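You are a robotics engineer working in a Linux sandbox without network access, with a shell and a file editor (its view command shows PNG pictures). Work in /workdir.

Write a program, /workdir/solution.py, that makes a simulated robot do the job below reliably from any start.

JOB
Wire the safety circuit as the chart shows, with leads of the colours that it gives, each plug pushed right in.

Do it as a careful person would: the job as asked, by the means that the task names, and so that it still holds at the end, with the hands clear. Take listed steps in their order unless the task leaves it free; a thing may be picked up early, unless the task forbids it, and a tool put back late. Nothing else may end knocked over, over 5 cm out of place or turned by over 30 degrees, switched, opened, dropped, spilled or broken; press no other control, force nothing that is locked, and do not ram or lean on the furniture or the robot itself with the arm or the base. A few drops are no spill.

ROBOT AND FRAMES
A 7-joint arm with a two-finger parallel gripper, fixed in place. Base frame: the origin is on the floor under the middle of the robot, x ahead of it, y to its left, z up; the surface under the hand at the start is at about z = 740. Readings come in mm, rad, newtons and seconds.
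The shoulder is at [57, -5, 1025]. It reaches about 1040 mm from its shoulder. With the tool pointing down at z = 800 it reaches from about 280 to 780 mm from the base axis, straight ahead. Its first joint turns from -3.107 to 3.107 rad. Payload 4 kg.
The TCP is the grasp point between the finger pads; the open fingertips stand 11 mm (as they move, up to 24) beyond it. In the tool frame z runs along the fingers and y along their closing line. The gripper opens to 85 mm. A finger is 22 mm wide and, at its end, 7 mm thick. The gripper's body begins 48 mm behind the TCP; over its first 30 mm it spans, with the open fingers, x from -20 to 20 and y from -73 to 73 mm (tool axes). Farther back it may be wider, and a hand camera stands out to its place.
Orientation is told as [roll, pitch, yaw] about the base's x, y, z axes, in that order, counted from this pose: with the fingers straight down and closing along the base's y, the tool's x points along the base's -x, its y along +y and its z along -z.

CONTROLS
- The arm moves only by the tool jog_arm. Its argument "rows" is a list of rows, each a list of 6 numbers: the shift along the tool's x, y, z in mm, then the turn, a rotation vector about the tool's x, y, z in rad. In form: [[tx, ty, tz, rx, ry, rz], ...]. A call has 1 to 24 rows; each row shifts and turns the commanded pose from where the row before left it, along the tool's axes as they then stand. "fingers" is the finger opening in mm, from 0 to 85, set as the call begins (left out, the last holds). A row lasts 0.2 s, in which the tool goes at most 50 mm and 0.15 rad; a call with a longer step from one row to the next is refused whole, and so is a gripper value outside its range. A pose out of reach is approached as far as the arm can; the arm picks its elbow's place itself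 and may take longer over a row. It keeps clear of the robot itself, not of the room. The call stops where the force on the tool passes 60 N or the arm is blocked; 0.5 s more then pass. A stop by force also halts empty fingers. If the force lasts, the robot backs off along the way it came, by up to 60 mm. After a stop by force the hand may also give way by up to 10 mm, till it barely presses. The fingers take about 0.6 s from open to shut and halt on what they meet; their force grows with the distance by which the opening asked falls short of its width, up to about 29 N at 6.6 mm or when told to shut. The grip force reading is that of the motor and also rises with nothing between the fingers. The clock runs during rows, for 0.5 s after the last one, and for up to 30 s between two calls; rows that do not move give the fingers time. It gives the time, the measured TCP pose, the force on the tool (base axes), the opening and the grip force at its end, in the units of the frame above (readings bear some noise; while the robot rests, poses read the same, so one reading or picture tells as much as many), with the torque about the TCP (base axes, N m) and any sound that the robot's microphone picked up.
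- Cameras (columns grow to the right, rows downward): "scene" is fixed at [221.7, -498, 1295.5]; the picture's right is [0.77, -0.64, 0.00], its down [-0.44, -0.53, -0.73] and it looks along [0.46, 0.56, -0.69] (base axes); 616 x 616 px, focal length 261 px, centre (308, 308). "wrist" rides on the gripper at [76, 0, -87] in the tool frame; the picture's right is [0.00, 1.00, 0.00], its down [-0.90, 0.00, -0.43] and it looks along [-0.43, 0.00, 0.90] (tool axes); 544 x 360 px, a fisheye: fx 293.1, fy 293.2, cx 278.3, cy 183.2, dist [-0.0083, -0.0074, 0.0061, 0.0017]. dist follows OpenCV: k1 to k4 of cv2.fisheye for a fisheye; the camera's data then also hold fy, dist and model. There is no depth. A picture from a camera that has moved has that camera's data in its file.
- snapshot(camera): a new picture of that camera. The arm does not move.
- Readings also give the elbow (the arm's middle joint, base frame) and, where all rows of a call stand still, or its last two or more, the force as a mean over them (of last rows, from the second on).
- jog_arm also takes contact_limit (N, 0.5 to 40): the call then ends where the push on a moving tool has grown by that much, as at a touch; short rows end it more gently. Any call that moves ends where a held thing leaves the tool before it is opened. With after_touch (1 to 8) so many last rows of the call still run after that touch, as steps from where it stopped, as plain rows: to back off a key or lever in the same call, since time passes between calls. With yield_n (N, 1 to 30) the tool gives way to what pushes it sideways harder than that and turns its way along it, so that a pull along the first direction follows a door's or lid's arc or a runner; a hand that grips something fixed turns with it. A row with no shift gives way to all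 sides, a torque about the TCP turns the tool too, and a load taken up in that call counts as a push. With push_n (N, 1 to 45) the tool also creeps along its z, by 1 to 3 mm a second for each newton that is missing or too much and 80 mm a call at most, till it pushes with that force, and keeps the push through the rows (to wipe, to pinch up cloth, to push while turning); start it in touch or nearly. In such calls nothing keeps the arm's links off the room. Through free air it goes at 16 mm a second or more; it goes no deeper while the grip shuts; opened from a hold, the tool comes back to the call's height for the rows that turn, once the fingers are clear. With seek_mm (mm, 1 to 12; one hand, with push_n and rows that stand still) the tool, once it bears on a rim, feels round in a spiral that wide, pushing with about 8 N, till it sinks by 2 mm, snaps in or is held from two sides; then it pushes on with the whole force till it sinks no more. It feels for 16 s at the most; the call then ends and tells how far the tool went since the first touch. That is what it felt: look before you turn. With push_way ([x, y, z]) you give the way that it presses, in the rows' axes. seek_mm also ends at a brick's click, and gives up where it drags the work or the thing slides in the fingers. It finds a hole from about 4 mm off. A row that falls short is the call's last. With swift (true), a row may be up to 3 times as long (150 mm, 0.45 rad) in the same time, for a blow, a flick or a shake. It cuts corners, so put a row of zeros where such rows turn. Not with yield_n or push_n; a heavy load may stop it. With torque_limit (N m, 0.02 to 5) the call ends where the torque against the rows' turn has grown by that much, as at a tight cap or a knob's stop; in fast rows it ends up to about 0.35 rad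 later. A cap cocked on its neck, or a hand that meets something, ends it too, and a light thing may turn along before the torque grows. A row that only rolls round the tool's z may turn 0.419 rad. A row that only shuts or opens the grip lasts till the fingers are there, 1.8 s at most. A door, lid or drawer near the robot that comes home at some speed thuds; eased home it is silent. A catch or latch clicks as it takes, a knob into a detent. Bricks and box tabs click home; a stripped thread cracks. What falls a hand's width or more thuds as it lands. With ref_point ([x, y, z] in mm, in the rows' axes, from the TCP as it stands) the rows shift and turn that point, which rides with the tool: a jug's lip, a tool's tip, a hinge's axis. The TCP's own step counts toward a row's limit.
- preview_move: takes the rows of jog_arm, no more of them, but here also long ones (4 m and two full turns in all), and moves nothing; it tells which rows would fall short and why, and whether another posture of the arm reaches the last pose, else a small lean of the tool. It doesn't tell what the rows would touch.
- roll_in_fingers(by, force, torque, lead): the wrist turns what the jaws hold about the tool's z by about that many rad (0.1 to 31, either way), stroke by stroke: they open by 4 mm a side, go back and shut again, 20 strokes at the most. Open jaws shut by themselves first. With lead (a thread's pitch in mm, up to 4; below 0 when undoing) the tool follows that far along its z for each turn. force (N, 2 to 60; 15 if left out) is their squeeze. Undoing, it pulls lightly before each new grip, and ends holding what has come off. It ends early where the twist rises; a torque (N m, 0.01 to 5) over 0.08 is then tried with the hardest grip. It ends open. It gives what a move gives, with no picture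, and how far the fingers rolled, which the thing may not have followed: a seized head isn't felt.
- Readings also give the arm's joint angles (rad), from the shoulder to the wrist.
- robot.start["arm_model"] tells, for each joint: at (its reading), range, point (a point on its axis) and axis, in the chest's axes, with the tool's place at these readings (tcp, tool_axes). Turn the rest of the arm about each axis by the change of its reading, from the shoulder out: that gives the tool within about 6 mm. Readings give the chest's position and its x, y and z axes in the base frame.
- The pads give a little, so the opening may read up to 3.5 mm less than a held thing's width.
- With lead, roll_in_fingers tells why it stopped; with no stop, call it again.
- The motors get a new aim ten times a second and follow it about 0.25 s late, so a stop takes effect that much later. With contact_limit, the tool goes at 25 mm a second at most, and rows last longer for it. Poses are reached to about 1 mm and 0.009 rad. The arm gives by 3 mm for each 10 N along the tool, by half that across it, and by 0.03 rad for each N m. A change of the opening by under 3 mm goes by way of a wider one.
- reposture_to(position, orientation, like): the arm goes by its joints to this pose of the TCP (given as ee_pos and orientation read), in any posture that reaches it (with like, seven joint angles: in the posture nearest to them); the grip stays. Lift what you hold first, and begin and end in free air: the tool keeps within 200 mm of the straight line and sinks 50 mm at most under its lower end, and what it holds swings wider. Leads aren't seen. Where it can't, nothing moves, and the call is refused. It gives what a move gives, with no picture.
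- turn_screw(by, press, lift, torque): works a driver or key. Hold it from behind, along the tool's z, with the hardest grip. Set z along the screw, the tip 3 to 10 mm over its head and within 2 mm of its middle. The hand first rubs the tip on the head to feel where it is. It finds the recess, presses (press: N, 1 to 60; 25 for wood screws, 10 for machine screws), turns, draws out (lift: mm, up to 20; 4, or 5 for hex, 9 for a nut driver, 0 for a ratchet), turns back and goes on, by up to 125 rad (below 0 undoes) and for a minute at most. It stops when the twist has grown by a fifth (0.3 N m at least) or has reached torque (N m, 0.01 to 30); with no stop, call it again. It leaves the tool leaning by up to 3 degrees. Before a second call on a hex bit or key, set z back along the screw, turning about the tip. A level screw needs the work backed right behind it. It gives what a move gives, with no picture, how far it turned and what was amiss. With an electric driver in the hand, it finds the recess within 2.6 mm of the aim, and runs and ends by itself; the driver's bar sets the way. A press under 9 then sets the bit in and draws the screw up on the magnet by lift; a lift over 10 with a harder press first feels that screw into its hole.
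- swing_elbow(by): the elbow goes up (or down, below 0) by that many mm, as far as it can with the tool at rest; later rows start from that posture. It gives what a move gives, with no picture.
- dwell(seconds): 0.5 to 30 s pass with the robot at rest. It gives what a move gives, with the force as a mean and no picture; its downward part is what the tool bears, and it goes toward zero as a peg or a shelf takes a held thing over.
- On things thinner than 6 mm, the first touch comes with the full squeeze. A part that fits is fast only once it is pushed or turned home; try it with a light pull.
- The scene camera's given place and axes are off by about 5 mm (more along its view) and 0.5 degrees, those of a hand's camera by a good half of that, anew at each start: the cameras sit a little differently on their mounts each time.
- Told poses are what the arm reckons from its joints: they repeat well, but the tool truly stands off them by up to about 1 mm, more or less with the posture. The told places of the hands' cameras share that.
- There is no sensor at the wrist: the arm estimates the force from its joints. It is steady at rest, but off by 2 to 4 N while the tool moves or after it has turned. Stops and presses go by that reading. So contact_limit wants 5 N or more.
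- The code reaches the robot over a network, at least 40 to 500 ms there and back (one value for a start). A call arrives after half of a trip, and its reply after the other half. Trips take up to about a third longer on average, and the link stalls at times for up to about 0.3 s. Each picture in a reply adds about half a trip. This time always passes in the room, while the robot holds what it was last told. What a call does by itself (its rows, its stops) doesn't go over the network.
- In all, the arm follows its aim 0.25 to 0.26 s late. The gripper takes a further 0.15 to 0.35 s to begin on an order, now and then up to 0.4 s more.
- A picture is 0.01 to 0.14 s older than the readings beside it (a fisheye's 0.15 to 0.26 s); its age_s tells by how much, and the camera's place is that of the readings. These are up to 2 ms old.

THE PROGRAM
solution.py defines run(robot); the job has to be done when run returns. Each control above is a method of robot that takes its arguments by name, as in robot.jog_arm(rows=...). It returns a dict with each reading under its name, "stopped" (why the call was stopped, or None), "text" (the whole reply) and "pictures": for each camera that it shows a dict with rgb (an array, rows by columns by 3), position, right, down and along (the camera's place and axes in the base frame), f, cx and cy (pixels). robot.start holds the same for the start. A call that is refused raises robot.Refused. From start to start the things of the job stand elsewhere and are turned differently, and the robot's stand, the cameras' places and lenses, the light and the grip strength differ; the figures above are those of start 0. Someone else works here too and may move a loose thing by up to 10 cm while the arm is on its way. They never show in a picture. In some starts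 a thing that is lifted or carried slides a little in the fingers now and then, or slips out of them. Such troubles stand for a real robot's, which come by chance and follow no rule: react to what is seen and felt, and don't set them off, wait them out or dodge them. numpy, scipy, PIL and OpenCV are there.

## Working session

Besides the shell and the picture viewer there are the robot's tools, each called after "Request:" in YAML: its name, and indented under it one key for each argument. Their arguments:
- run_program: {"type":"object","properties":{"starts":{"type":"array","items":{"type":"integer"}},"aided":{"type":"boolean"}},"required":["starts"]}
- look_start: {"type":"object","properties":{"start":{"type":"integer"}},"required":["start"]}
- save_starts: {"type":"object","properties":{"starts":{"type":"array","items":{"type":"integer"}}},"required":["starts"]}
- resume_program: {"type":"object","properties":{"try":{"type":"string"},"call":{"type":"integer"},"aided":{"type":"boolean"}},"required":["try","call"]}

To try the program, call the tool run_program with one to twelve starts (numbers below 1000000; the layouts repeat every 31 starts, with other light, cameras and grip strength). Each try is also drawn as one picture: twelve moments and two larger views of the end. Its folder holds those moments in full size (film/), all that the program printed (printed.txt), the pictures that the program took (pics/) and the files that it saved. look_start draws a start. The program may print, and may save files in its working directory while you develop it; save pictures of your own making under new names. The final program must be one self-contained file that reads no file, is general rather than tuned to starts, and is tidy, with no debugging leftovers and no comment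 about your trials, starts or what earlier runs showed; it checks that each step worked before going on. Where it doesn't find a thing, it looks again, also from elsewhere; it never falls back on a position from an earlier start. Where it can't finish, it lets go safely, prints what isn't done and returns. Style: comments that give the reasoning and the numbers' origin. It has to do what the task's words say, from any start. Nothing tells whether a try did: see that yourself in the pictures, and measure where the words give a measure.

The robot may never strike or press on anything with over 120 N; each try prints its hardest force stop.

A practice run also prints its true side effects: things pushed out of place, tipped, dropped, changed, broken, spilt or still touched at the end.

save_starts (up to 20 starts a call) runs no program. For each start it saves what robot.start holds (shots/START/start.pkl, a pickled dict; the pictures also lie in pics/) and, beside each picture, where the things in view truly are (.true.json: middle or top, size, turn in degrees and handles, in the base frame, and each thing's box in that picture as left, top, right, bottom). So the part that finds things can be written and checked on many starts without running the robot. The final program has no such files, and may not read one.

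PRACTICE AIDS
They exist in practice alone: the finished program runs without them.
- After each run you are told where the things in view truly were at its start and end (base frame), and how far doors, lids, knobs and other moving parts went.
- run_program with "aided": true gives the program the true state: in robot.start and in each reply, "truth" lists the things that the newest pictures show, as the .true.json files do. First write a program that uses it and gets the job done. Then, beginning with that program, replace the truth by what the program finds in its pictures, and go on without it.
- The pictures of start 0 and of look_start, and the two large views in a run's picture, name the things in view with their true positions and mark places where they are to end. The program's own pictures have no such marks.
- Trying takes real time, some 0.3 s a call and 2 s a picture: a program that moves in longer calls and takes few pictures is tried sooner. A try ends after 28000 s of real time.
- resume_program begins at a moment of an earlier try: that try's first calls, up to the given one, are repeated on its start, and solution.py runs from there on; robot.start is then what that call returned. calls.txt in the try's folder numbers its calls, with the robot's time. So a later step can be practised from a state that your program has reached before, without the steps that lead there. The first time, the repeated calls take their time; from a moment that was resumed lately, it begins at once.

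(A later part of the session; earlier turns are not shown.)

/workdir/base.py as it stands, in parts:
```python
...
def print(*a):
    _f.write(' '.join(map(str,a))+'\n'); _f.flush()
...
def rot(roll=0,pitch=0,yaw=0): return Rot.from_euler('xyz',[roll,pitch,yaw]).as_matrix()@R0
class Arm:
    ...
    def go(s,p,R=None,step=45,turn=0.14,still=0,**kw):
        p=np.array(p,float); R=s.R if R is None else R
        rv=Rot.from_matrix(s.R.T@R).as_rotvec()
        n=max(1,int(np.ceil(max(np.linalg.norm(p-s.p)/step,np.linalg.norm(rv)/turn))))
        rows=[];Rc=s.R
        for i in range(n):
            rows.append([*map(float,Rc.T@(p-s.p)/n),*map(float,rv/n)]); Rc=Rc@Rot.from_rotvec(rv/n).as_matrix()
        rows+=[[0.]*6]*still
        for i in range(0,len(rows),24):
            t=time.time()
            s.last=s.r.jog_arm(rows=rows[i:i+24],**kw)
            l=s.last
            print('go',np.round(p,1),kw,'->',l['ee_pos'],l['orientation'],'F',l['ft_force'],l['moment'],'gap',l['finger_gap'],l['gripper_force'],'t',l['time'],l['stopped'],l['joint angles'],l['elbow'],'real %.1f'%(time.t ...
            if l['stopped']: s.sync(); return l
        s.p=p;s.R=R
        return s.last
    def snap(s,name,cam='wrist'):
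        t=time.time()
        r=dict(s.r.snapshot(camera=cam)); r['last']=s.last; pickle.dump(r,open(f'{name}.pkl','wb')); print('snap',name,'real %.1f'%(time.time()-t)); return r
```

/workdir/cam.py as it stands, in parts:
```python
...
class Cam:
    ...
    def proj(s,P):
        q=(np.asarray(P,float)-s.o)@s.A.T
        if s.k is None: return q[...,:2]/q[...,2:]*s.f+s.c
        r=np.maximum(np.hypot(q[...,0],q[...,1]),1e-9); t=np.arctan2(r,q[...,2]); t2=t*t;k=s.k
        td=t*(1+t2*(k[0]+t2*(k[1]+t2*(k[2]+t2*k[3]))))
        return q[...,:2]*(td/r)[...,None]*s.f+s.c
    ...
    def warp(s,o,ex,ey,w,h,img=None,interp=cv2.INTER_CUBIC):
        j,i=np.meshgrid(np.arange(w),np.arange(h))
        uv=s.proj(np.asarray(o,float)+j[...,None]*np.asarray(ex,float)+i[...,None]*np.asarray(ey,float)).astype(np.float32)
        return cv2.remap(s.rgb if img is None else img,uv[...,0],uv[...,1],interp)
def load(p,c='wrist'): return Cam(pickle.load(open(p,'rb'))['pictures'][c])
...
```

```bash
cd /workdir/runs/004_start0; grep -v '^snap' log.txt | cut -c1-600 | sed 's/None//; s/real.*//'; cd /workdir; python -c "
from cam import *
W=Image.new('RGB',(544*3,360*6))
for i in range(17):
    W.paste(Image.fromarray(load(f'runs/004_start0/b{i}.pkl').rgb),(544*(i%3),360*(i//3)))
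W.resize((1224,1620)).save('/workdir/v/a.png')
"
```

```text
go [ 560.   60. 1050.] {'fingers': 85} -> [560.1, 59.6, 1049.8] [0.0, 0.0, 0.002] F [-1.5, 1.3, 0.9] [-0.18, -0.25, -0.07] gap 85.0 0.1 t 1.6  [-0.386, 0.656, -1.009, 1.203, 0.543, 1.553, 2.62] [291.1, -102.9, 1361.8] 
go [680. 240. 900.] {'fingers': 85} -> [679.4, 239.4, 900.1] [0.0, -0.25, -0.002] F [-0.5, 0.2, 0.2] [-0.05, -0.15, -0.01] gap 85.0 0.1 t 4.3  [0.072, 0.935, -0.791, 1.133, 0.831, 1.14, 2.271] [396.1, 16.8, 1278.1] 
go [660. 260. 810.] {'fingers': 85} -> [661.2, 259.2, 813.2] [0.0, -0.253, -0.003] F [1.6, 1.5, 4.1] [-0.29, 0.07, 0.06] gap 85.4 0.0 t 6.6  [0.113, 1.016, -0.733, 1.271, 0.932, 0.963, 2.105] [413.9, 32.9, 1250.0] 
go [660. 130. 810.] {'fingers': 85} -> [660.2, 133.6, 813.2] [0.007, -0.253, -0.002] F [0.9, 4.3, 4.1] [-0.13, 0.27, -0.11] gap 86.2 1.4 t 8.7  [-0.155, 0.944, -0.749, 1.466, 0.935, 0.84, 2.236] [393.0, -59.0, 1275.0] 
go [680.  60. 900.] {'fingers': 85} -> [679.7, 59.6, 900.5] [0.0, -0.249, -0.002] F [-0.8, 0.9, -1.7] [-0.05, 0.03, -0.01] gap 85.0 0.0 t 10.8  [-0.321, 0.86, -0.855, 1.344, 0.812, 1.023, 2.494] [357.3, -106.9, 1302.8] 
go [660.   0. 810.] {'fingers': 85} -> [660.6, 1.2, 813.3] [0.0, -0.255, 0.002] F [2.5, 2.8, 5.4] [-0.1, 0.13, 0.03] gap 85.4 0.1 t 12.9  [-0.435, 0.932, -0.791, 1.531, 0.937, 0.794, 2.452] [361.1, -147.7, 1279.0] 
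go [660.   0. 860.] {'fingers': 85} -> [659.7, 0.4, 860.8] [-0.002, -0.599, 0.0] F [-0.8, 1.3, -0.2] [0.01, -0.12, -0.13] gap 85.0 0.0 t 15.3  [-0.265, 0.649, -0.387, 1.894, 1.478, 0.222, 1.758] [302.0, -72.1, 1361.1] 
go [680.  30. 950.] {'fingers': 85} -> [679.2, 29.8, 949.9] [-0.002, -0.803, 0.0] F [-1.2, 3.1, -2.4] [-0.19, -0.3, -0.26] gap 85.0 0.1 t 17.4  [-0.288, 0.529, -0.508, 1.936, 1.894, 0.304, 1.306] [259.0, -65.0, 1389.7] 
go [600.   0. 900.] {} -> [599.7, -0.2, 900.2] [0.004, -0.25, -0.005] F [-0.9, 1.0, -0.5] [-0.12, -0.03, 0.13] gap 85.0 0.0 t 20.0  [-0.548, 0.71, -0.894, 1.665, 0.782, 0.862, 2.506] [287.1, -148.0, 1347.1] 
0.5 every row is in reach
0.8 every row is in reach
1.2 would fall short: row 1 (row 1: joint 7 at its end (1 is at the shoulder); short by 0.0 mm and 0.279 rad; another posture of the arm reaches the last pose)
{'stopped': , 'text': 'would fall short: row 4, 5 (row 4: joint 7 at its end (1 is at the shoulder); short by 41.0 mm and 0.017 rad; another posture of the arm reaches the last pose)', 'would fall short': 'row 4, 5 (row 4: joint 7 at its end (1 is at the shoulder); short by 41.0 mm and 0.017 rad; another posture of the arm reaches the last pose)', 'truth': [{'name': 'red lead', 'centre': [413.0, 405.0, 743.0], 'corners': [[350.0, 429.0, 742.0], [469.0, 342.0, 746.0], [492.0, 375.0, 746.0], [368.0, 455.0, 742.0]], 'top_z': 747.0}, {'name': 'red plug', 'centre': [517.0, 358.0, 746.0], 'size'
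would fall short: row 5, 6, 7 (row 5: joint 7 at its end (1 is at the shoulder); short by 9.0 mm and 0.0 rad; no clear posture reaches the last pose from here)
time: 36.2
ee_pos: [599.8, -100.1, 899.8]
orientation: [0.004, -0.252, 0.002]
ft_force: [-0.1, 0.5, -1.2]
moment: [-0.13, -0.05, 0.03]
finger_gap: 85.0
gripper_force: 0.1
joint angles: [0.066, 0.569, 0.436, 1.662, -0.447, 0.756, -2.564]
elbow: [289.0, 8.9, 1377.9]
chest position: [0.0, -0.0, 1024.7]
chest axes: [[1.0, 0.0, 0.0], [0.0, 1.0, 0.0], [0.0, 0.0, 1.0]] 11.443364143371582
go [660.   0. 810.] {'fingers': 85} -> [660.2, -1.1, 812.8] [-0.007, -0.25, 0.0] F [-4.4, -0.6, 7.7] [-0.32, -0.14, -0.1] gap 86.2 1.1 t 38.3  [0.251, 0.798, 0.426, 1.559, -0.515, 0.635, -2.738] [355.2, 70.1, 1316.9] 
go [ 660. -130.  810.] {'fingers': 85} -> [660.6, -127.1, 813.1] [0.003, -0.251, 0.002] F [-1.3, 4.7, 6.0] [-0.07, 0.03, -0.03] gap 85.4 0.7 t 40.4  [-0.045, 0.813, 0.34, 1.494, -0.511, 0.679, -2.512] [366.9, -20.0, 1311.9] 
go [ 660. -260.  810.] {'fingers': 85} -> [660.1, -257.7, 813.1] [0.002, -0.251, 0.002] F [0.6, 4.7, 3.9] [-0.04, 0.27, 0.01] gap 85.4 0.8 t 42.5  [-0.293, 0.895, 0.326, 1.302, -0.522, 0.808, -2.332] [374.1, -101.1, 1286.1] 
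go [ 680. -240.  900.] {'fingers': 85} -> [679.9, -239.9, 900.7] [-0.004, -0.25, 0.0] F [1.4, 0.3, -0.1] [-0.07, 0.18, -0.01] gap 85.0 0.1 t 44.6  [-0.225, 0.817, 0.396, 1.164, -0.471, 1.016, -2.454] [359.0, -75.1, 1311.0] 
go [680. -60. 900.] {'fingers': 85} -> [680.2, -59.8, 899.5] [-0.002, -0.248, -0.002] F [-0.4, 0.3, -0.3] [-0.1, -0.05, 0.03] gap 85.0 0.1 t 46.9  [0.127, 0.717, 0.428, 1.375, -0.412, 0.881, -2.745] [336.8, 30.1, 1340.1] 
go [500. -25. 850.] {'fingers': 85} -> [499.9, -24.5, 850.3] [-0.003, 0.002, -0.002] F [1.2, 0.2, -0.6] [0.01, 0.12, 0.05] gap 85.0 0.0 t 49.4  [0.253, 0.576, 0.452, 1.824, -0.326, 0.819, -2.782] [284.9, 52.0, 1375.9] 
go [500. -25. 850.] {'fingers': 50} -> [499.9, -24.5, 850.3] [-0.003, 0.002, -0.002] F [1.0, 0.1, -0.5] [-0.03, 0.18, 0.12] gap 50.3 0.1 t 51.7  [0.253, 0.576, 0.452, 1.824, -0.326, 0.819, -2.782] [284.9, 52.0, 1375.9] 
go [500. -25. 850.] {'fingers': 24} -> [499.9, -24.5, 850.3] [-0.003, 0.002, -0.002] F [1.0, 0.2, -0.8] [-0.02, 0.17, 0.1] gap 24.6 0.1 t 54.0  [0.253, 0.576, 0.452, 1.824, -0.326, 0.819, -2.782] [284.9, 52.0, 1375.9] 
go [500. -25. 850.] {'fingers': 13} -> [499.9, -24.5, 850.3] [-0.003, 0.002, -0.002] F [0.8, 0.5, -1.1] [-0.1, 0.18, 0.14] gap 13.3 0.0 t 56.1  [0.253, 0.576, 0.452, 1.824, -0.326, 0.819, -2.782] [284.9, 52.0, 1375.9] 
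go [560. -15. 772.] {} -> [560.0, -14.9, 772.0] [-0.003, 0.002, -0.002] F [-0.3, 0.8, 0.4] [-0.2, -0.04, 0.01] gap 13.3 0.1 t 58.0  [0.215, 0.812, 0.396, 1.665, -0.417, 0.752, -2.765] [361.0, 60.0, 1313.0] 
go [560. -15. 768.] {} -> [560.3, -14.8, 768.1] [-0.003, 0.002, -0.002] F [0.2, 1.6, 0.3] [-0.22, 0.02, 0.15] gap 13.3 0.0 t 59.3  [0.213, 0.819, 0.394, 1.665, -0.421, 0.745, -2.761] [363.2, 60.0, 1310.1] 
go [560. -15. 767.] {} -> [560.3, -15.0, 767.0] [-0.003, 0.002, -0.002] F [0.4, 1.8, 0.3] [-0.32, 0.02, 0.23] gap 13.3 0.0 t 60.5  [0.213, 0.82, 0.393, 1.665, -0.422, 0.742, -2.759] [363.9, 60.0, 1310.1] 
go [560. -15. 766.] {} -> [560.4, -14.9, 766.1] [-0.003, 0.002, -0.002] F [-0.2, 2.3, 0.5] [-0.27, 0.02, 0.1] gap 13.3 0.1 t 61.8  [0.213, 0.822, 0.393, 1.667, -0.422, 0.74, -2.759] [364.0, 60.1, 1309.0] 
go [560. -15. 765.] {} -> [560.5, -14.8, 764.7] [-0.003, 0.002, -0.002] F [0.1, 3.0, 0.8] [-0.3, -0.01, 0.06] gap 13.3 0.1 t 63.1  [0.213, 0.824, 0.391, 1.667, -0.424, 0.738, -2.759] [364.8, 60.0, 1309.0] 
go [560. -15. 764.] {} -> [560.7, -14.8, 764.2] [-0.003, 0.002, -0.002] F [0.4, 2.8, 2.2] [-0.24, -0.01, 0.11] gap 13.3 0.1 t 64.3  [0.211, 0.824, 0.391, 1.667, -0.426, 0.737, -2.758] [364.8, 60.0, 1309.0] 
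go [560. -15. 763.] {} -> [560.7, -14.8, 764.2] [-0.002, 0.002, -0.002] F [0.1, 2.5, 3.9] [-0.22, 0.01, 0.1] gap 13.3 0.1 t 65.6  [0.211, 0.826, 0.391, 1.667, -0.426, 0.737, -2.758] [365.0, 59.1, 1309.1] 
go [560. -15. 762.] {} -> [560.7, -14.8, 764.2] [-0.002, 0.002, -0.002] F [-0.6, 2.6, 5.7] [-0.23, 0.02, 0.08] gap 13.3 0.1 t 66.9  [0.211, 0.826, 0.391, 1.667, -0.426, 0.737, -2.756] [365.0, 59.1, 1309.1] 
go [560. -15. 775.] {} -> [559.4, -15.3, 774.7] [-0.002, -0.25, 0.0] F [0.6, -1.2, -0.3] [0.2, 0.04, 0.07] gap 13.3 0.1 t 68.3  [0.173, 0.705, 0.304, 1.944, -0.672, 0.33, -2.485] [331.0, 42.2, 1344.0] 
go [560. -15. 770.] {} -> [560.0, -14.9, 770.1] [-0.002, -0.25, 0.0] F [0.0, 0.5, 1.2] [-0.15, 0.01, 0.0] gap 13.3 0.1 t 69.6  [0.166, 0.714, 0.293, 1.944, -0.677, 0.318, -2.478] [333.9, 40.0, 1341.0] 
go [560. -15. 769.] {} -> [560.0, -14.9, 769.3] [-0.002, -0.25, 0.0] F [-0.1, 0.6, 1.3] [-0.15, 0.02, -0.05] gap 13.3 0.0 t 70.9  [0.164, 0.716, 0.291, 1.944, -0.679, 0.316, -2.478] [334.9, 39.9, 1340.8] 
go [560. -15. 768.] {} -> [559.8, -14.8, 768.4] [-0.002, -0.25, 0.0] F [-0.3, 0.7, 1.1] [-0.21, -0.03, 0.12] gap 13.3 0.0 t 72.1  [0.162, 0.717, 0.288, 1.944, -0.681, 0.312, -2.477] [335.1, 39.0, 1340.0] 
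go [560. -15. 767.] {} -> [559.7, -14.9, 767.4] [-0.002, -0.25, 0.0] F [-0.3, 0.9, 1.5] [-0.18, 0.04, 0.06] gap 13.3 0.1 t 73.4  [0.161, 0.721, 0.286, 1.944, -0.682, 0.311, -2.475] [336.0, 39.0, 1340.1] 
go [560. -15. 766.] {} -> [560.1, -14.9, 766.2] [-0.002, -0.25, 0.0] F [-0.7, 1.1, 1.6] [-0.27, 0.02, 0.03] gap 13.3 0.1 t 74.7  [0.159, 0.723, 0.284, 1.944, -0.684, 0.309, -2.473] [337.1, 39.1, 1339.1] 
go [560. -15. 765.] {} -> [560.1, -14.9, 766.1] [-0.002, -0.25, 0.0] F [-1.1, 1.2, 3.7] [-0.25, -0.06, 0.01] gap 13.3 0.1 t 75.9  [0.159, 0.723, 0.283, 1.944, -0.684, 0.307, -2.471] [337.1, 39.1, 1339.1] 
go [560. -15. 764.] {} -> [560.1, -14.9, 766.1] [-0.002, -0.25, 0.0] F [-1.6, 1.4, 5.7] [-0.28, -0.04, 0.01] gap 13.3 0.1 t 77.2  [0.157, 0.723, 0.283, 1.944, -0.684, 0.307, -2.471] [336.7, 38.1, 1338.9] 
time: 77.2
ee_pos: [560.1, -14.9, 766.1]
orientation: [-0.002, -0.25, 0.0]
ft_force: [-1.6, 1.4, 5.7]
mean force: [-1.6, 1.32, 5.6]
moment: [-0.28, -0.04, 0.01]
finger_gap: 13.3
gripper_force: 0.1
joint angles: [0.157, 0.723, 0.283, 1.944, -0.684, 0.307, -2.471]
elbow: [336.7, 38.1, 1338.9]
joints allow a turn about the tool's z of: [1.047, -6.283]
chest position: [-0.1, -0.0, 1024.7]
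chest axes: [[1.0, 0.0, 0.0001], [0.0, 1.0, 0.0], [-0.0001, 0.0, 1.0]]
go [560. -15. 800.] {} -> [560.0, -15.5, 799.9] [0.0, -0.25, 0.0] F [0.2, 0.7, -1.0] [-0.14, 0.08, -0.06] gap 13.3 0.1 t 78.1  [0.22, 0.658, 0.374, 1.93, -0.641, 0.405, -2.519] [313.9, 50.9, 1356.0] 
```

View /workdir/v/a.png

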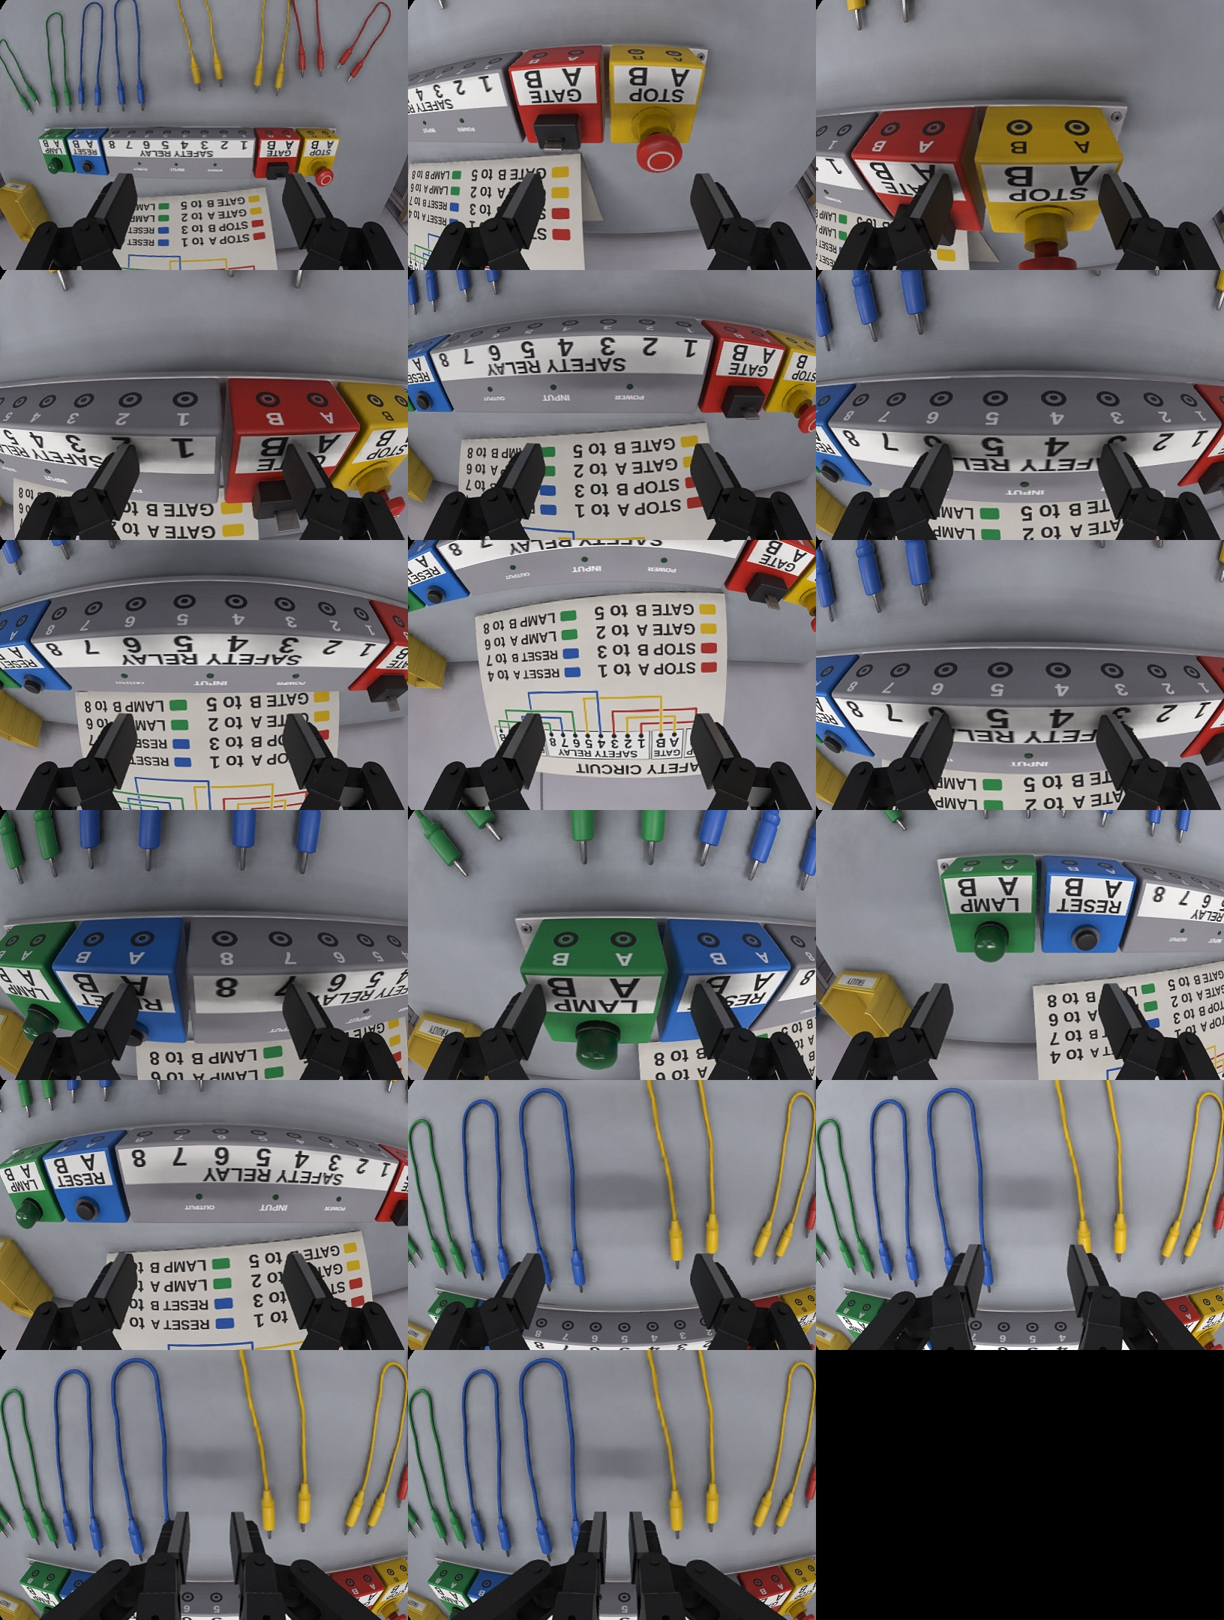

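```bash
cd /workdir; cat > ba0.py <<'EOF'
from cam import *
from scipy.spatial.transform import Rotation as Rot
from scipy.optimize import least_squares
import copy
cams=[load(f'runs/004_start0/b{i}.pkl') for i in (2,3,5,6,8,9,10,13,1,4,11,12)]+[load(f'runs/003_start0/a{i}.pkl') for i in (1,2,3,4)]
out=[]
for c in cams[:8]:
    k=2.5
    im=c.warp([649,350,805],[0,-1/k,0],[0,0,-1/k],int(700*k),int(70*k)).copy()
    for y in range(-350,351,10): cv2.line(im,(int((350-y)*k),0),(int((350-y)*k),12 if y%100==0 else 5),(255,0,255),1)
    out.append(im)
for c in (load('runs/004_start0/b0.pkl'),):
    im=c.warp([760,350,800],[0,-1/k,0],[-1/k,0,0],int(700*k),int(130*k)).copy()
    for y in range(-350,351,10): cv2.line(im,(int((350-y)*k),0),(int((350-y)*k),12 if y%100==0 else 5),(255,0,255),1)
    out.append(im)
Image.fromarray(np.vstack(out)).save('v/a.png')
EOF
python ba0.py
```

```text
(no output)
```

View /workdir/v/a.png

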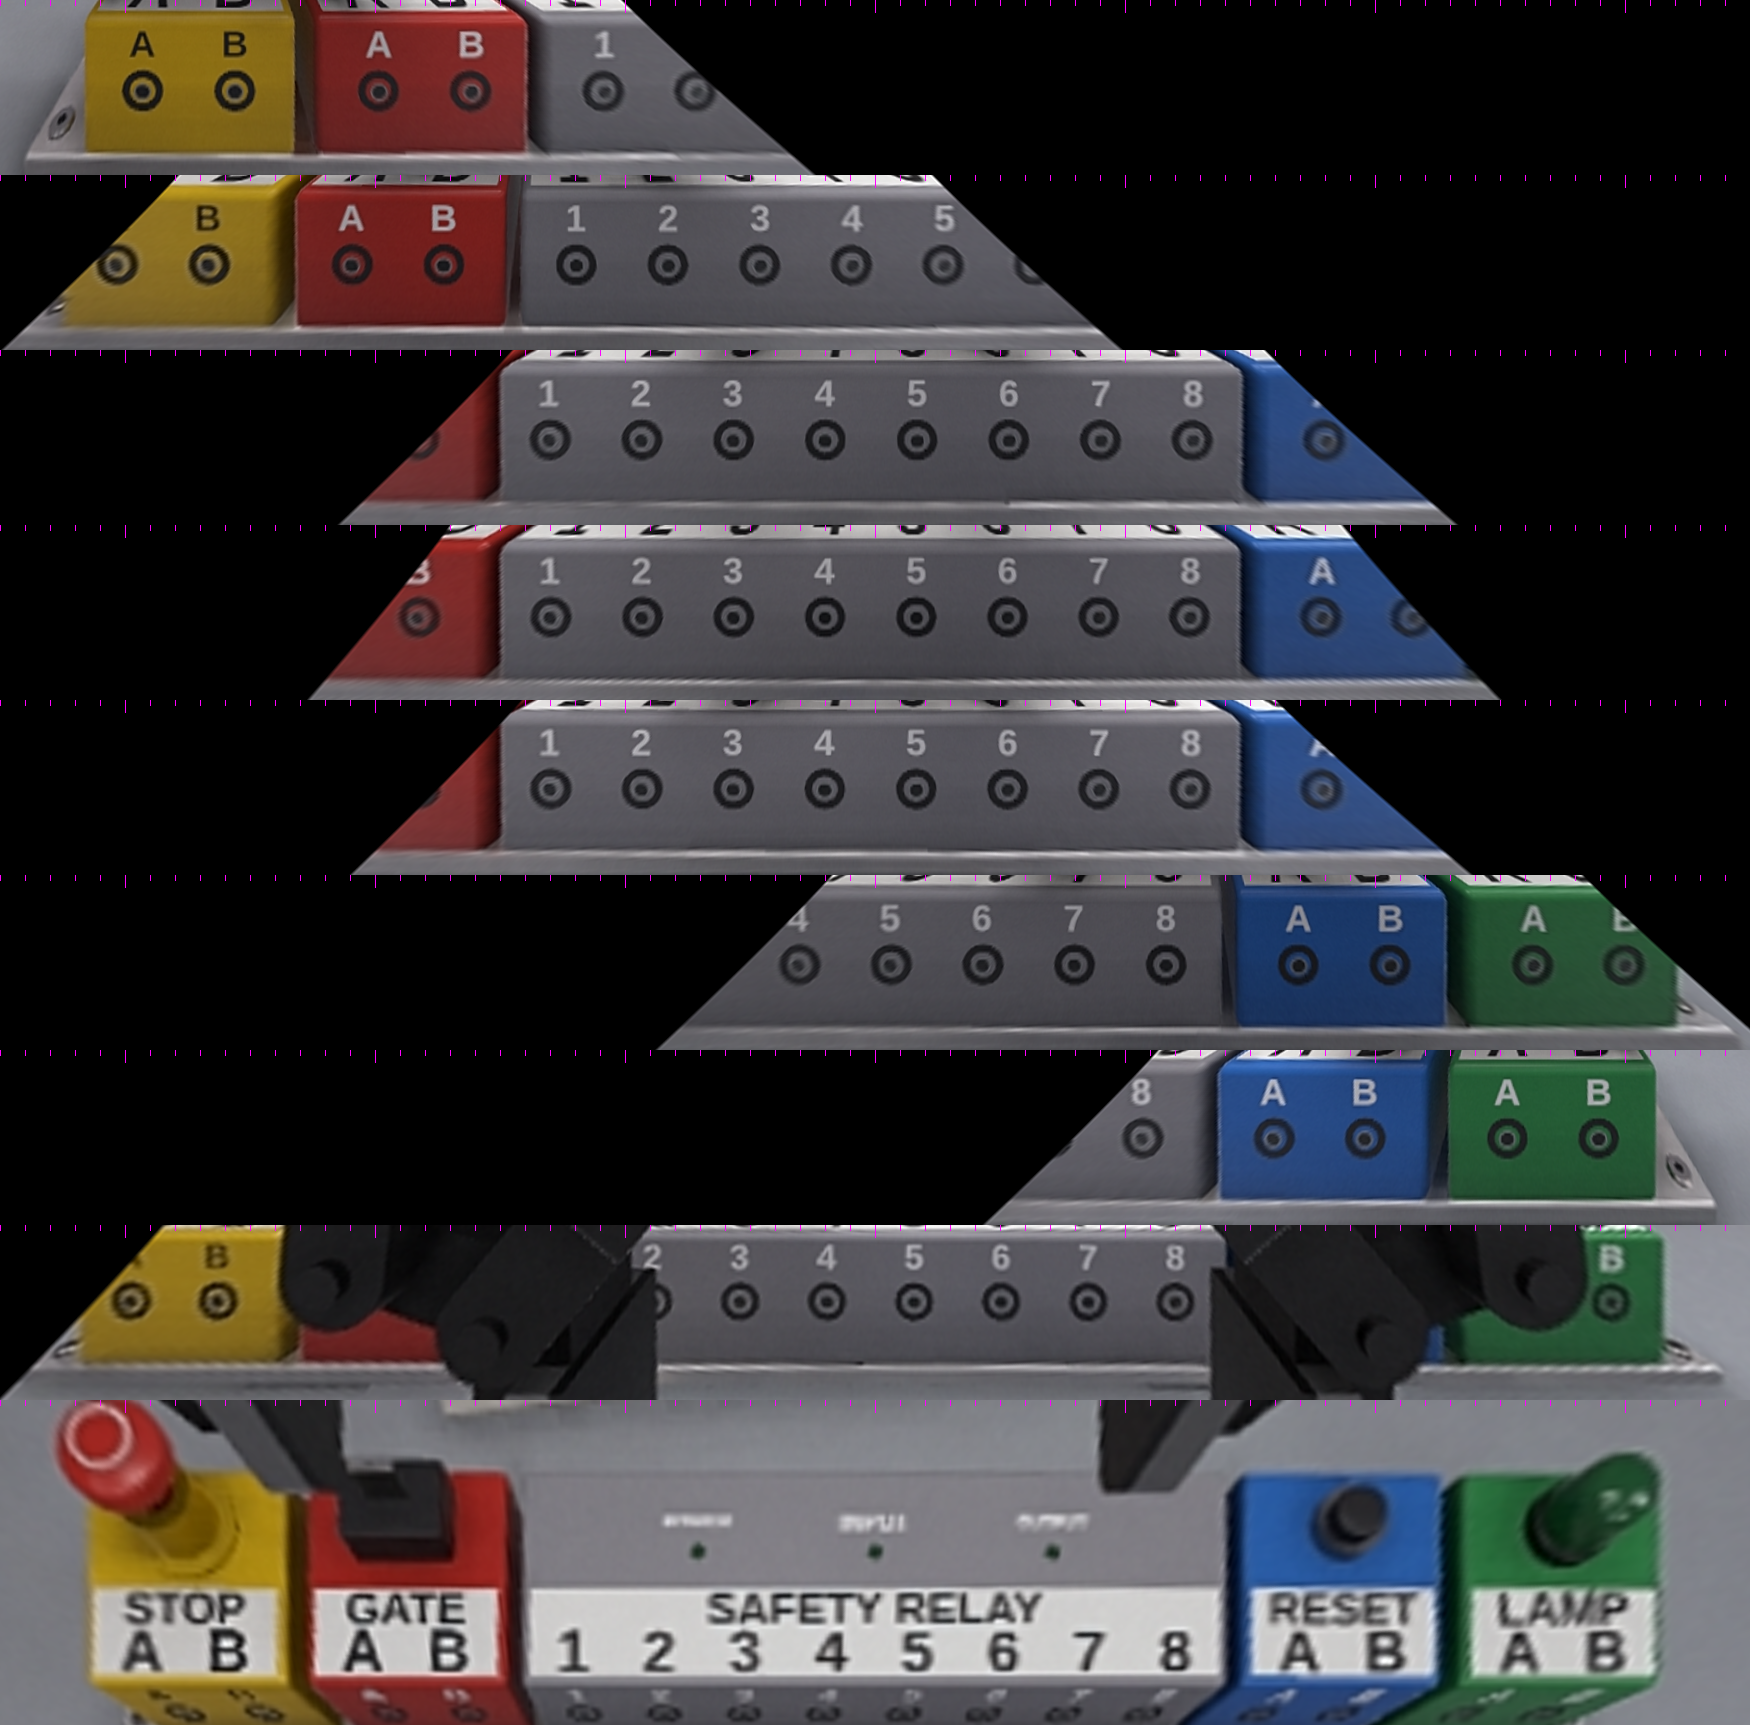

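```bash
cd /workdir; cat > ba0.py <<'EOF'
from cam import *
from scipy.spatial.transform import Rotation as Rot
from scipy.optimize import least_squares
import copy
cams=[load(f'runs/004_start0/b{i}.pkl') for i in (2,3,5,6,8,9,10,13,1,4,11,12)]+[load(f'runs/003_start0/a{i}.pkl') for i in (1,2,3)]
Y=np.array([289,255,202,168,119,85,51,17]);Y=np.r_[Y,-Y[::-1]]+1.
S=np.c_[np.full(16,642.7),Y,np.full(16,776.)]
k=4
g=np.arange(-9.5*k,9.5*k+1)/k;r=np.hypot(*np.meshgrid(g,g))
T=cv2.GaussianBlur(np.where((r<2.4)|((r>4.6)&(r<7.5)),0,1).astype(np.float32),(0,0),2)
def corr(c,x):
    d=copy.copy(c); d.o=c.o+x[:3]@c.A; d.A=Rot.from_rotvec(x[3:6]).as_matrix()@c.A; return d
x=np.zeros(6)
for it in range(2):
    obs=[]
    for ci,c0 in enumerate(cams):
        c=corr(c0,x);v=c.rgb.max(2).astype(np.float32)
        for si,P in enumerate(S):
            uv=c.proj(P)
            if not(25<uv[0]<520 and 20<uv[1]<340): continue
            m=17
            im=c.warp(P+[0,m,m],[0,-1/k,0],[0,0,-1/k],2*m*k+1,2*m*k+1,v)
            sc=cv2.matchTemplate(im,T,cv2.TM_CCOEFF_NORMED); i,j=np.unravel_index(sc.argmax(),sc.shape)
            if sc[i,j]<0.7 or min(i,j)<1 or max(i,j)>len(sc)-2: continue
            par=lambda a,b,c:(a-c)/2/(a-2*b+c)
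            h=(len(sc)-1)/2
            Q=P-np.array([0,j+par(*sc[i,j-1:j+2])-h,i+par(*sc[i-1:i+2,j])-h])/k
            obs.append((ci,si,c.proj(Q),sc[i,j]))
    def res(p):
        cs=[corr(c,p) for c in cams];P=p[6:].reshape(16,3)
        return np.r_[np.concatenate([cs[ci].proj(P[si])-uv for ci,si,uv,_ in obs]),p[:3]/6,p[3:6]/.01]
    sol=least_squares(res,np.r_[x,S.ravel()],loss='soft_l1');x=sol.x[:6];S=sol.x[6:].reshape(16,3)
    print(len(obs),np.round(x[:3],2),np.round(np.degrees(x[3:]),2),sol.fun.std())
print(np.round(S,2))
R=sol.fun[:-6].reshape(-1,2)
for ci in range(len(cams)):
    m=np.array([o[0]==ci for o in obs])
    if m.any(): print(ci,m.sum(),np.round(R[m].mean(0),2),np.round(R[m].std(0),2),np.round([o[3] for o in obs if o[0]==ci],2))
np.save('x0.npy',x)
R0=np.diag([-1.,1,-1])
for i in (0,2,7,13,16):
    d=pickle.load(open(f'runs/004_start0/b{i}.pkl','rb'));l=d['last'];c=Cam(d['pictures']['wrist']);Rt=Rot.from_euler('xyz',l['orientation']).as_matrix()@R0
    print(np.round((c.o-l['ee_pos'])@Rt,2),np.round((c.A@Rt).ravel(),4))
EOF
python ba0.py
```

```text
128 [ 0.46 -0.2   2.82] [-0.24 -0.06  0.06] 0.2618722997209749
127 [ 0.4  -0.22  2.82] [-0.24 -0.06  0.06] 0.2624023540720498
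[[ 644.17  291.31  774.13]
 [ 643.77  257.12  774.75]
 [ 643.84  204.16  774.71]
 [ 643.81  170.27  774.8 ]
 [ 643.94  121.28  774.71]
 [ 644.02   87.29  774.66]
 [ 644.08   53.31  774.62]
 [ 644.14   19.33  774.53]
 [ 644.07  -14.66  774.66]
 [ 644.08  -48.65  774.72]
 [ 644.16  -82.61  774.64]
 [ 644.23 -116.59  774.6 ]
 [ 644.29 -165.58  774.56]
 [ 644.33 -199.58  774.54]
 [ 644.36 -252.56  774.53]
 [ 644.12 -286.44  775.  ]]
0 5 [0.08 0.12] [0.04 0.06] [0.97 0.97 0.97 0.96 0.95]
1 8 [-0.09 -0.06] [0.1  0.04] [0.97 0.97 0.98 0.97 0.97 0.96 0.95 0.95]
2 8 [0.07 0.17] [0.06 0.03] [0.95 0.96 0.96 0.96 0.96 0.97 0.96 0.95]
3 9 [-0.11  0.21] [0.16 0.13] [0.96 0.96 0.97 0.97 0.97 0.97 0.97 0.97 0.95]
4 8 [-0.12 -0.22] [0.23 0.03] [0.96 0.96 0.96 0.97 0.97 0.97 0.96 0.96]
5 7 [-0.19  0.25] [0.03 0.05] [0.96 0.96 0.97 0.96 0.98 0.97 0.95]
6 5 [-0.07 -0.2 ] [0.07 0.06] [0.95 0.97 0.98 0.97 0.97]
7 7 [0.21 0.01] [0.1  0.15] [0.97 0.97 0.97 0.98 0.97 0.97 0.94]
8 8 [-0.14 -0.19] [0.05 0.1 ] [0.9  0.9  0.87 0.85 0.83 0.78 0.73 0.72]
9 12 [0.22 0.  ] [0.18 0.06] [0.8  0.81 0.84 0.89 0.89 0.88 0.87 0.85 0.84 0.81 0.76 0.73]
10 7 [0.13 0.26] [0.11 0.11] [0.73 0.78 0.81 0.85 0.87 0.89 0.88]
11 11 [0.21 0.02] [0.15 0.08] [0.76 0.79 0.83 0.85 0.88 0.89 0.89 0.87 0.84 0.81 0.76]
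12 14 [0.23 0.16] [0.06 0.06] [0.85 0.84 0.87 0.92 0.94 0.94 0.95 0.95 0.95 0.96 0.93 0.89 0.85 0.87]
13 7 [ 0.16 -0.33] [0.14 0.14] [0.97 0.97 0.89 0.86 0.97 0.97 0.94]
14 11 [-0.77 -0.28] [0.23 0.11] [0.94 0.96 0.97 0.97 0.97 0.97 0.97 0.97 0.97 0.94 0.92]
[ 76.2    0.75 -87.  ] [-1.200e-03  1.000e+00  9.000e-04 -9.019e-01 -6.000e-04 -4.319e-01
 -4.319e-01 -1.300e-03  9.019e-01]
[ 76.38   0.71 -87.3 ] [-5.000e-04  1.000e+00  5.000e-04 -9.022e-01 -3.000e-04 -4.313e-01
 -4.313e-01 -7.000e-04  9.022e-01]
[ 75.99   0.83 -86.63] [ 0.000e+00  1.000e+00  1.700e-03 -9.020e-01  8.000e-04 -4.317e-01
 -4.317e-01 -1.500e-03  9.020e-01]
[ 76.18   0.89 -87.05] [ 5.000e-04  1.000e+00  1.400e-03 -9.020e-01  1.100e-03 -4.318e-01
 -4.318e-01 -1.000e-03  9.020e-01]
[ 76.08   0.89 -86.95] [ 5.000e-04  1.000e+00  1.300e-03 -9.020e-01  1.000e-03 -4.318e-01
 -4.318e-01 -9.000e-04  9.020e-01]
```

```bash
cd /workdir; sed -i "s/l\['joint angles'\],l\['elbow'\],/[x for x in l['text'].split('\\\\n') if ':' not in x or 'sound' in x or 'heard' in x],/; s/,'real %.1f'%(time.time()-t))\$/)/" base.py; cat base.py > solution.py; cat >> solution.py <<'EOF'
def run(robot):
    a=Arm(robot); T=-0.2
    def tr(r): print([(t['centre'],t['yaw']+90,t['tilt']) for t in r['truth'] if t['name']=='yellow plug'][2:])
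    yaw=np.radians(11);d=np.array([np.cos(yaw),np.sin(yaw),0])
    # the pad point that meets the plug's axis
    off=lambda R:R@np.array([0,0,20.5])
    R=rot(0,T,yaw);G=np.array([547,37,746.5])-4.5*d
    a.go(G-off(R)+[0,0,30],R,fingers=26)
    a.go(G-off(R),R,step=10,still=1)
    a.go(a.p,fingers=0,still=1); tr(a.snap('c0'))
    a.go(a.p+[0,0,28],step=15)
    R=rot(0,T,0);S=np.array([644.1,-14.7,774.6])
    at=lambda dx,dy,dz:S+[dx-34,dy,dz]-off(R)
    a.go(at(-6,0,0),R,step=15,still=2); tr(a.snap('c1'))
    a.go(at(-3,0,10),still=2)
    for dx in (-1,1,3,5): a.go(at(dx,0,10),still=2)
    tr(a.snap('c2'))
    for dy,dz in ((3,0),(2,0),(-2,0),(0,2),(0,-2)):
        print('OFFSET',dy,dz)
        a.go(a.p*[0,1,1]+at(-4,0,0)*[1,0,0],step=3)
        a.go(at(-4,dy,dz))
        for dx in (1,3,5): a.go(at(dx,dy,dz),step=2,still=2)
    a.go(a.p*[0,1,1]+at(-4,0,0)*[1,0,0],step=3)
    a.go(at(-4,0,0));tr(a.snap('c3'))
    for dx in range(1,26,2):
        r=a.go(at(dx,0,0),step=2,still=2)
        if r['ft_force'][0]<-35: break
    tr(a.snap('c4'))
    a.go(np.array(r['ee_pos']),still=2)
    a.go(a.p,fingers=22,still=1);tr(a.snap('c5'))
    a.go(a.p+[0,0,40],still=1);tr(a.snap('c6'))
    a.go([650,0,860],rot(),fingers=85,still=1);tr(a.snap('c7'))
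    a.go([560,0,900],rot(),fingers=85,still=1);tr(a.snap('c8'))
EOF
```

```text
(no output)
```

Request:
run_program:
  starts: [0]
  aided: true

```text
start 0: the program ran to its end; ended at 75 s after 64 calls; force stops 0; side effects: none; picture: runs/005_start0/film.png
truly, at the start (base frame, mm): red lead middle [413.0, 405.0, 743.0]; red plug middle [517.0, 358.0, 746.0], turned -124.0 degrees; red plug middle [494.0, 325.0, 746.0], turned -124.0 degrees; red lead middle [400.0, 234.0, 743.0]; red plug middle [509.0, 270.0, 746.0], turned -82.0 degrees; red plug middle [514.0, 230.0, 746.0], turned -82.0 degrees; yellow lead middle [438.0, 176.0, 743.0]; yellow plug middle [552.0, 188.0, 746.0], turned -94.0 degrees; yellow plug middle [549.0, 148.0, 746.0], turned -94.0 degrees; yellow lead middle [433.0, 34.0, 743.0]; yellow plug middle [539.0, 76.0, 746.0], turned -79.0 degrees; yellow plug middle [547.0, 37.0, 746.0], turned -79.0 degrees; blue lead middle [469.0, -90.0, 743.0]; blue plug middle [582.0, -68.0, 746.0], turned -89.0 degrees; blue plug middle [583.0, -108.0, 746.0], turned -89.0 degrees; blue lead middle [468.0, -166.0, 743.0]
truly, at the end (base frame, mm): red lead middle [413.0, 405.0, 743.0]; red plug middle [517.0, 358.0, 746.0], turned -124.0 degrees; red plug middle [494.0, 325.0, 746.0], turned -124.0 degrees; red lead middle [400.0, 234.0, 743.0]; red plug middle [509.0, 270.0, 746.0], turned -82.0 degrees; red plug middle [514.0, 230.0, 746.0], turned -82.0 degrees; yellow lead middle [438.0, 176.0, 743.0]; yellow plug middle [552.0, 188.0, 746.0], turned -94.0 degrees; yellow plug middle [549.0, 148.0, 746.0], turned -94.0 degrees; yellow lead middle [499.0, -22.0, 753.0]; yellow plug middle [546.0, 85.0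, 746.0], turned -47.0 degrees; yellow plug middle [630.0, -17.0, 774.0], turned -90.0 degrees; blue lead middle [469.0, -90.0, 743.0]; blue plug middle [582.0, -68.0, 746.0], turned -89.0 degrees; blue plug middle [583.0, -108.0, 746.0], turned -89.0 degrees; blue lead middle [468.0, -166.0, 743.0]
```

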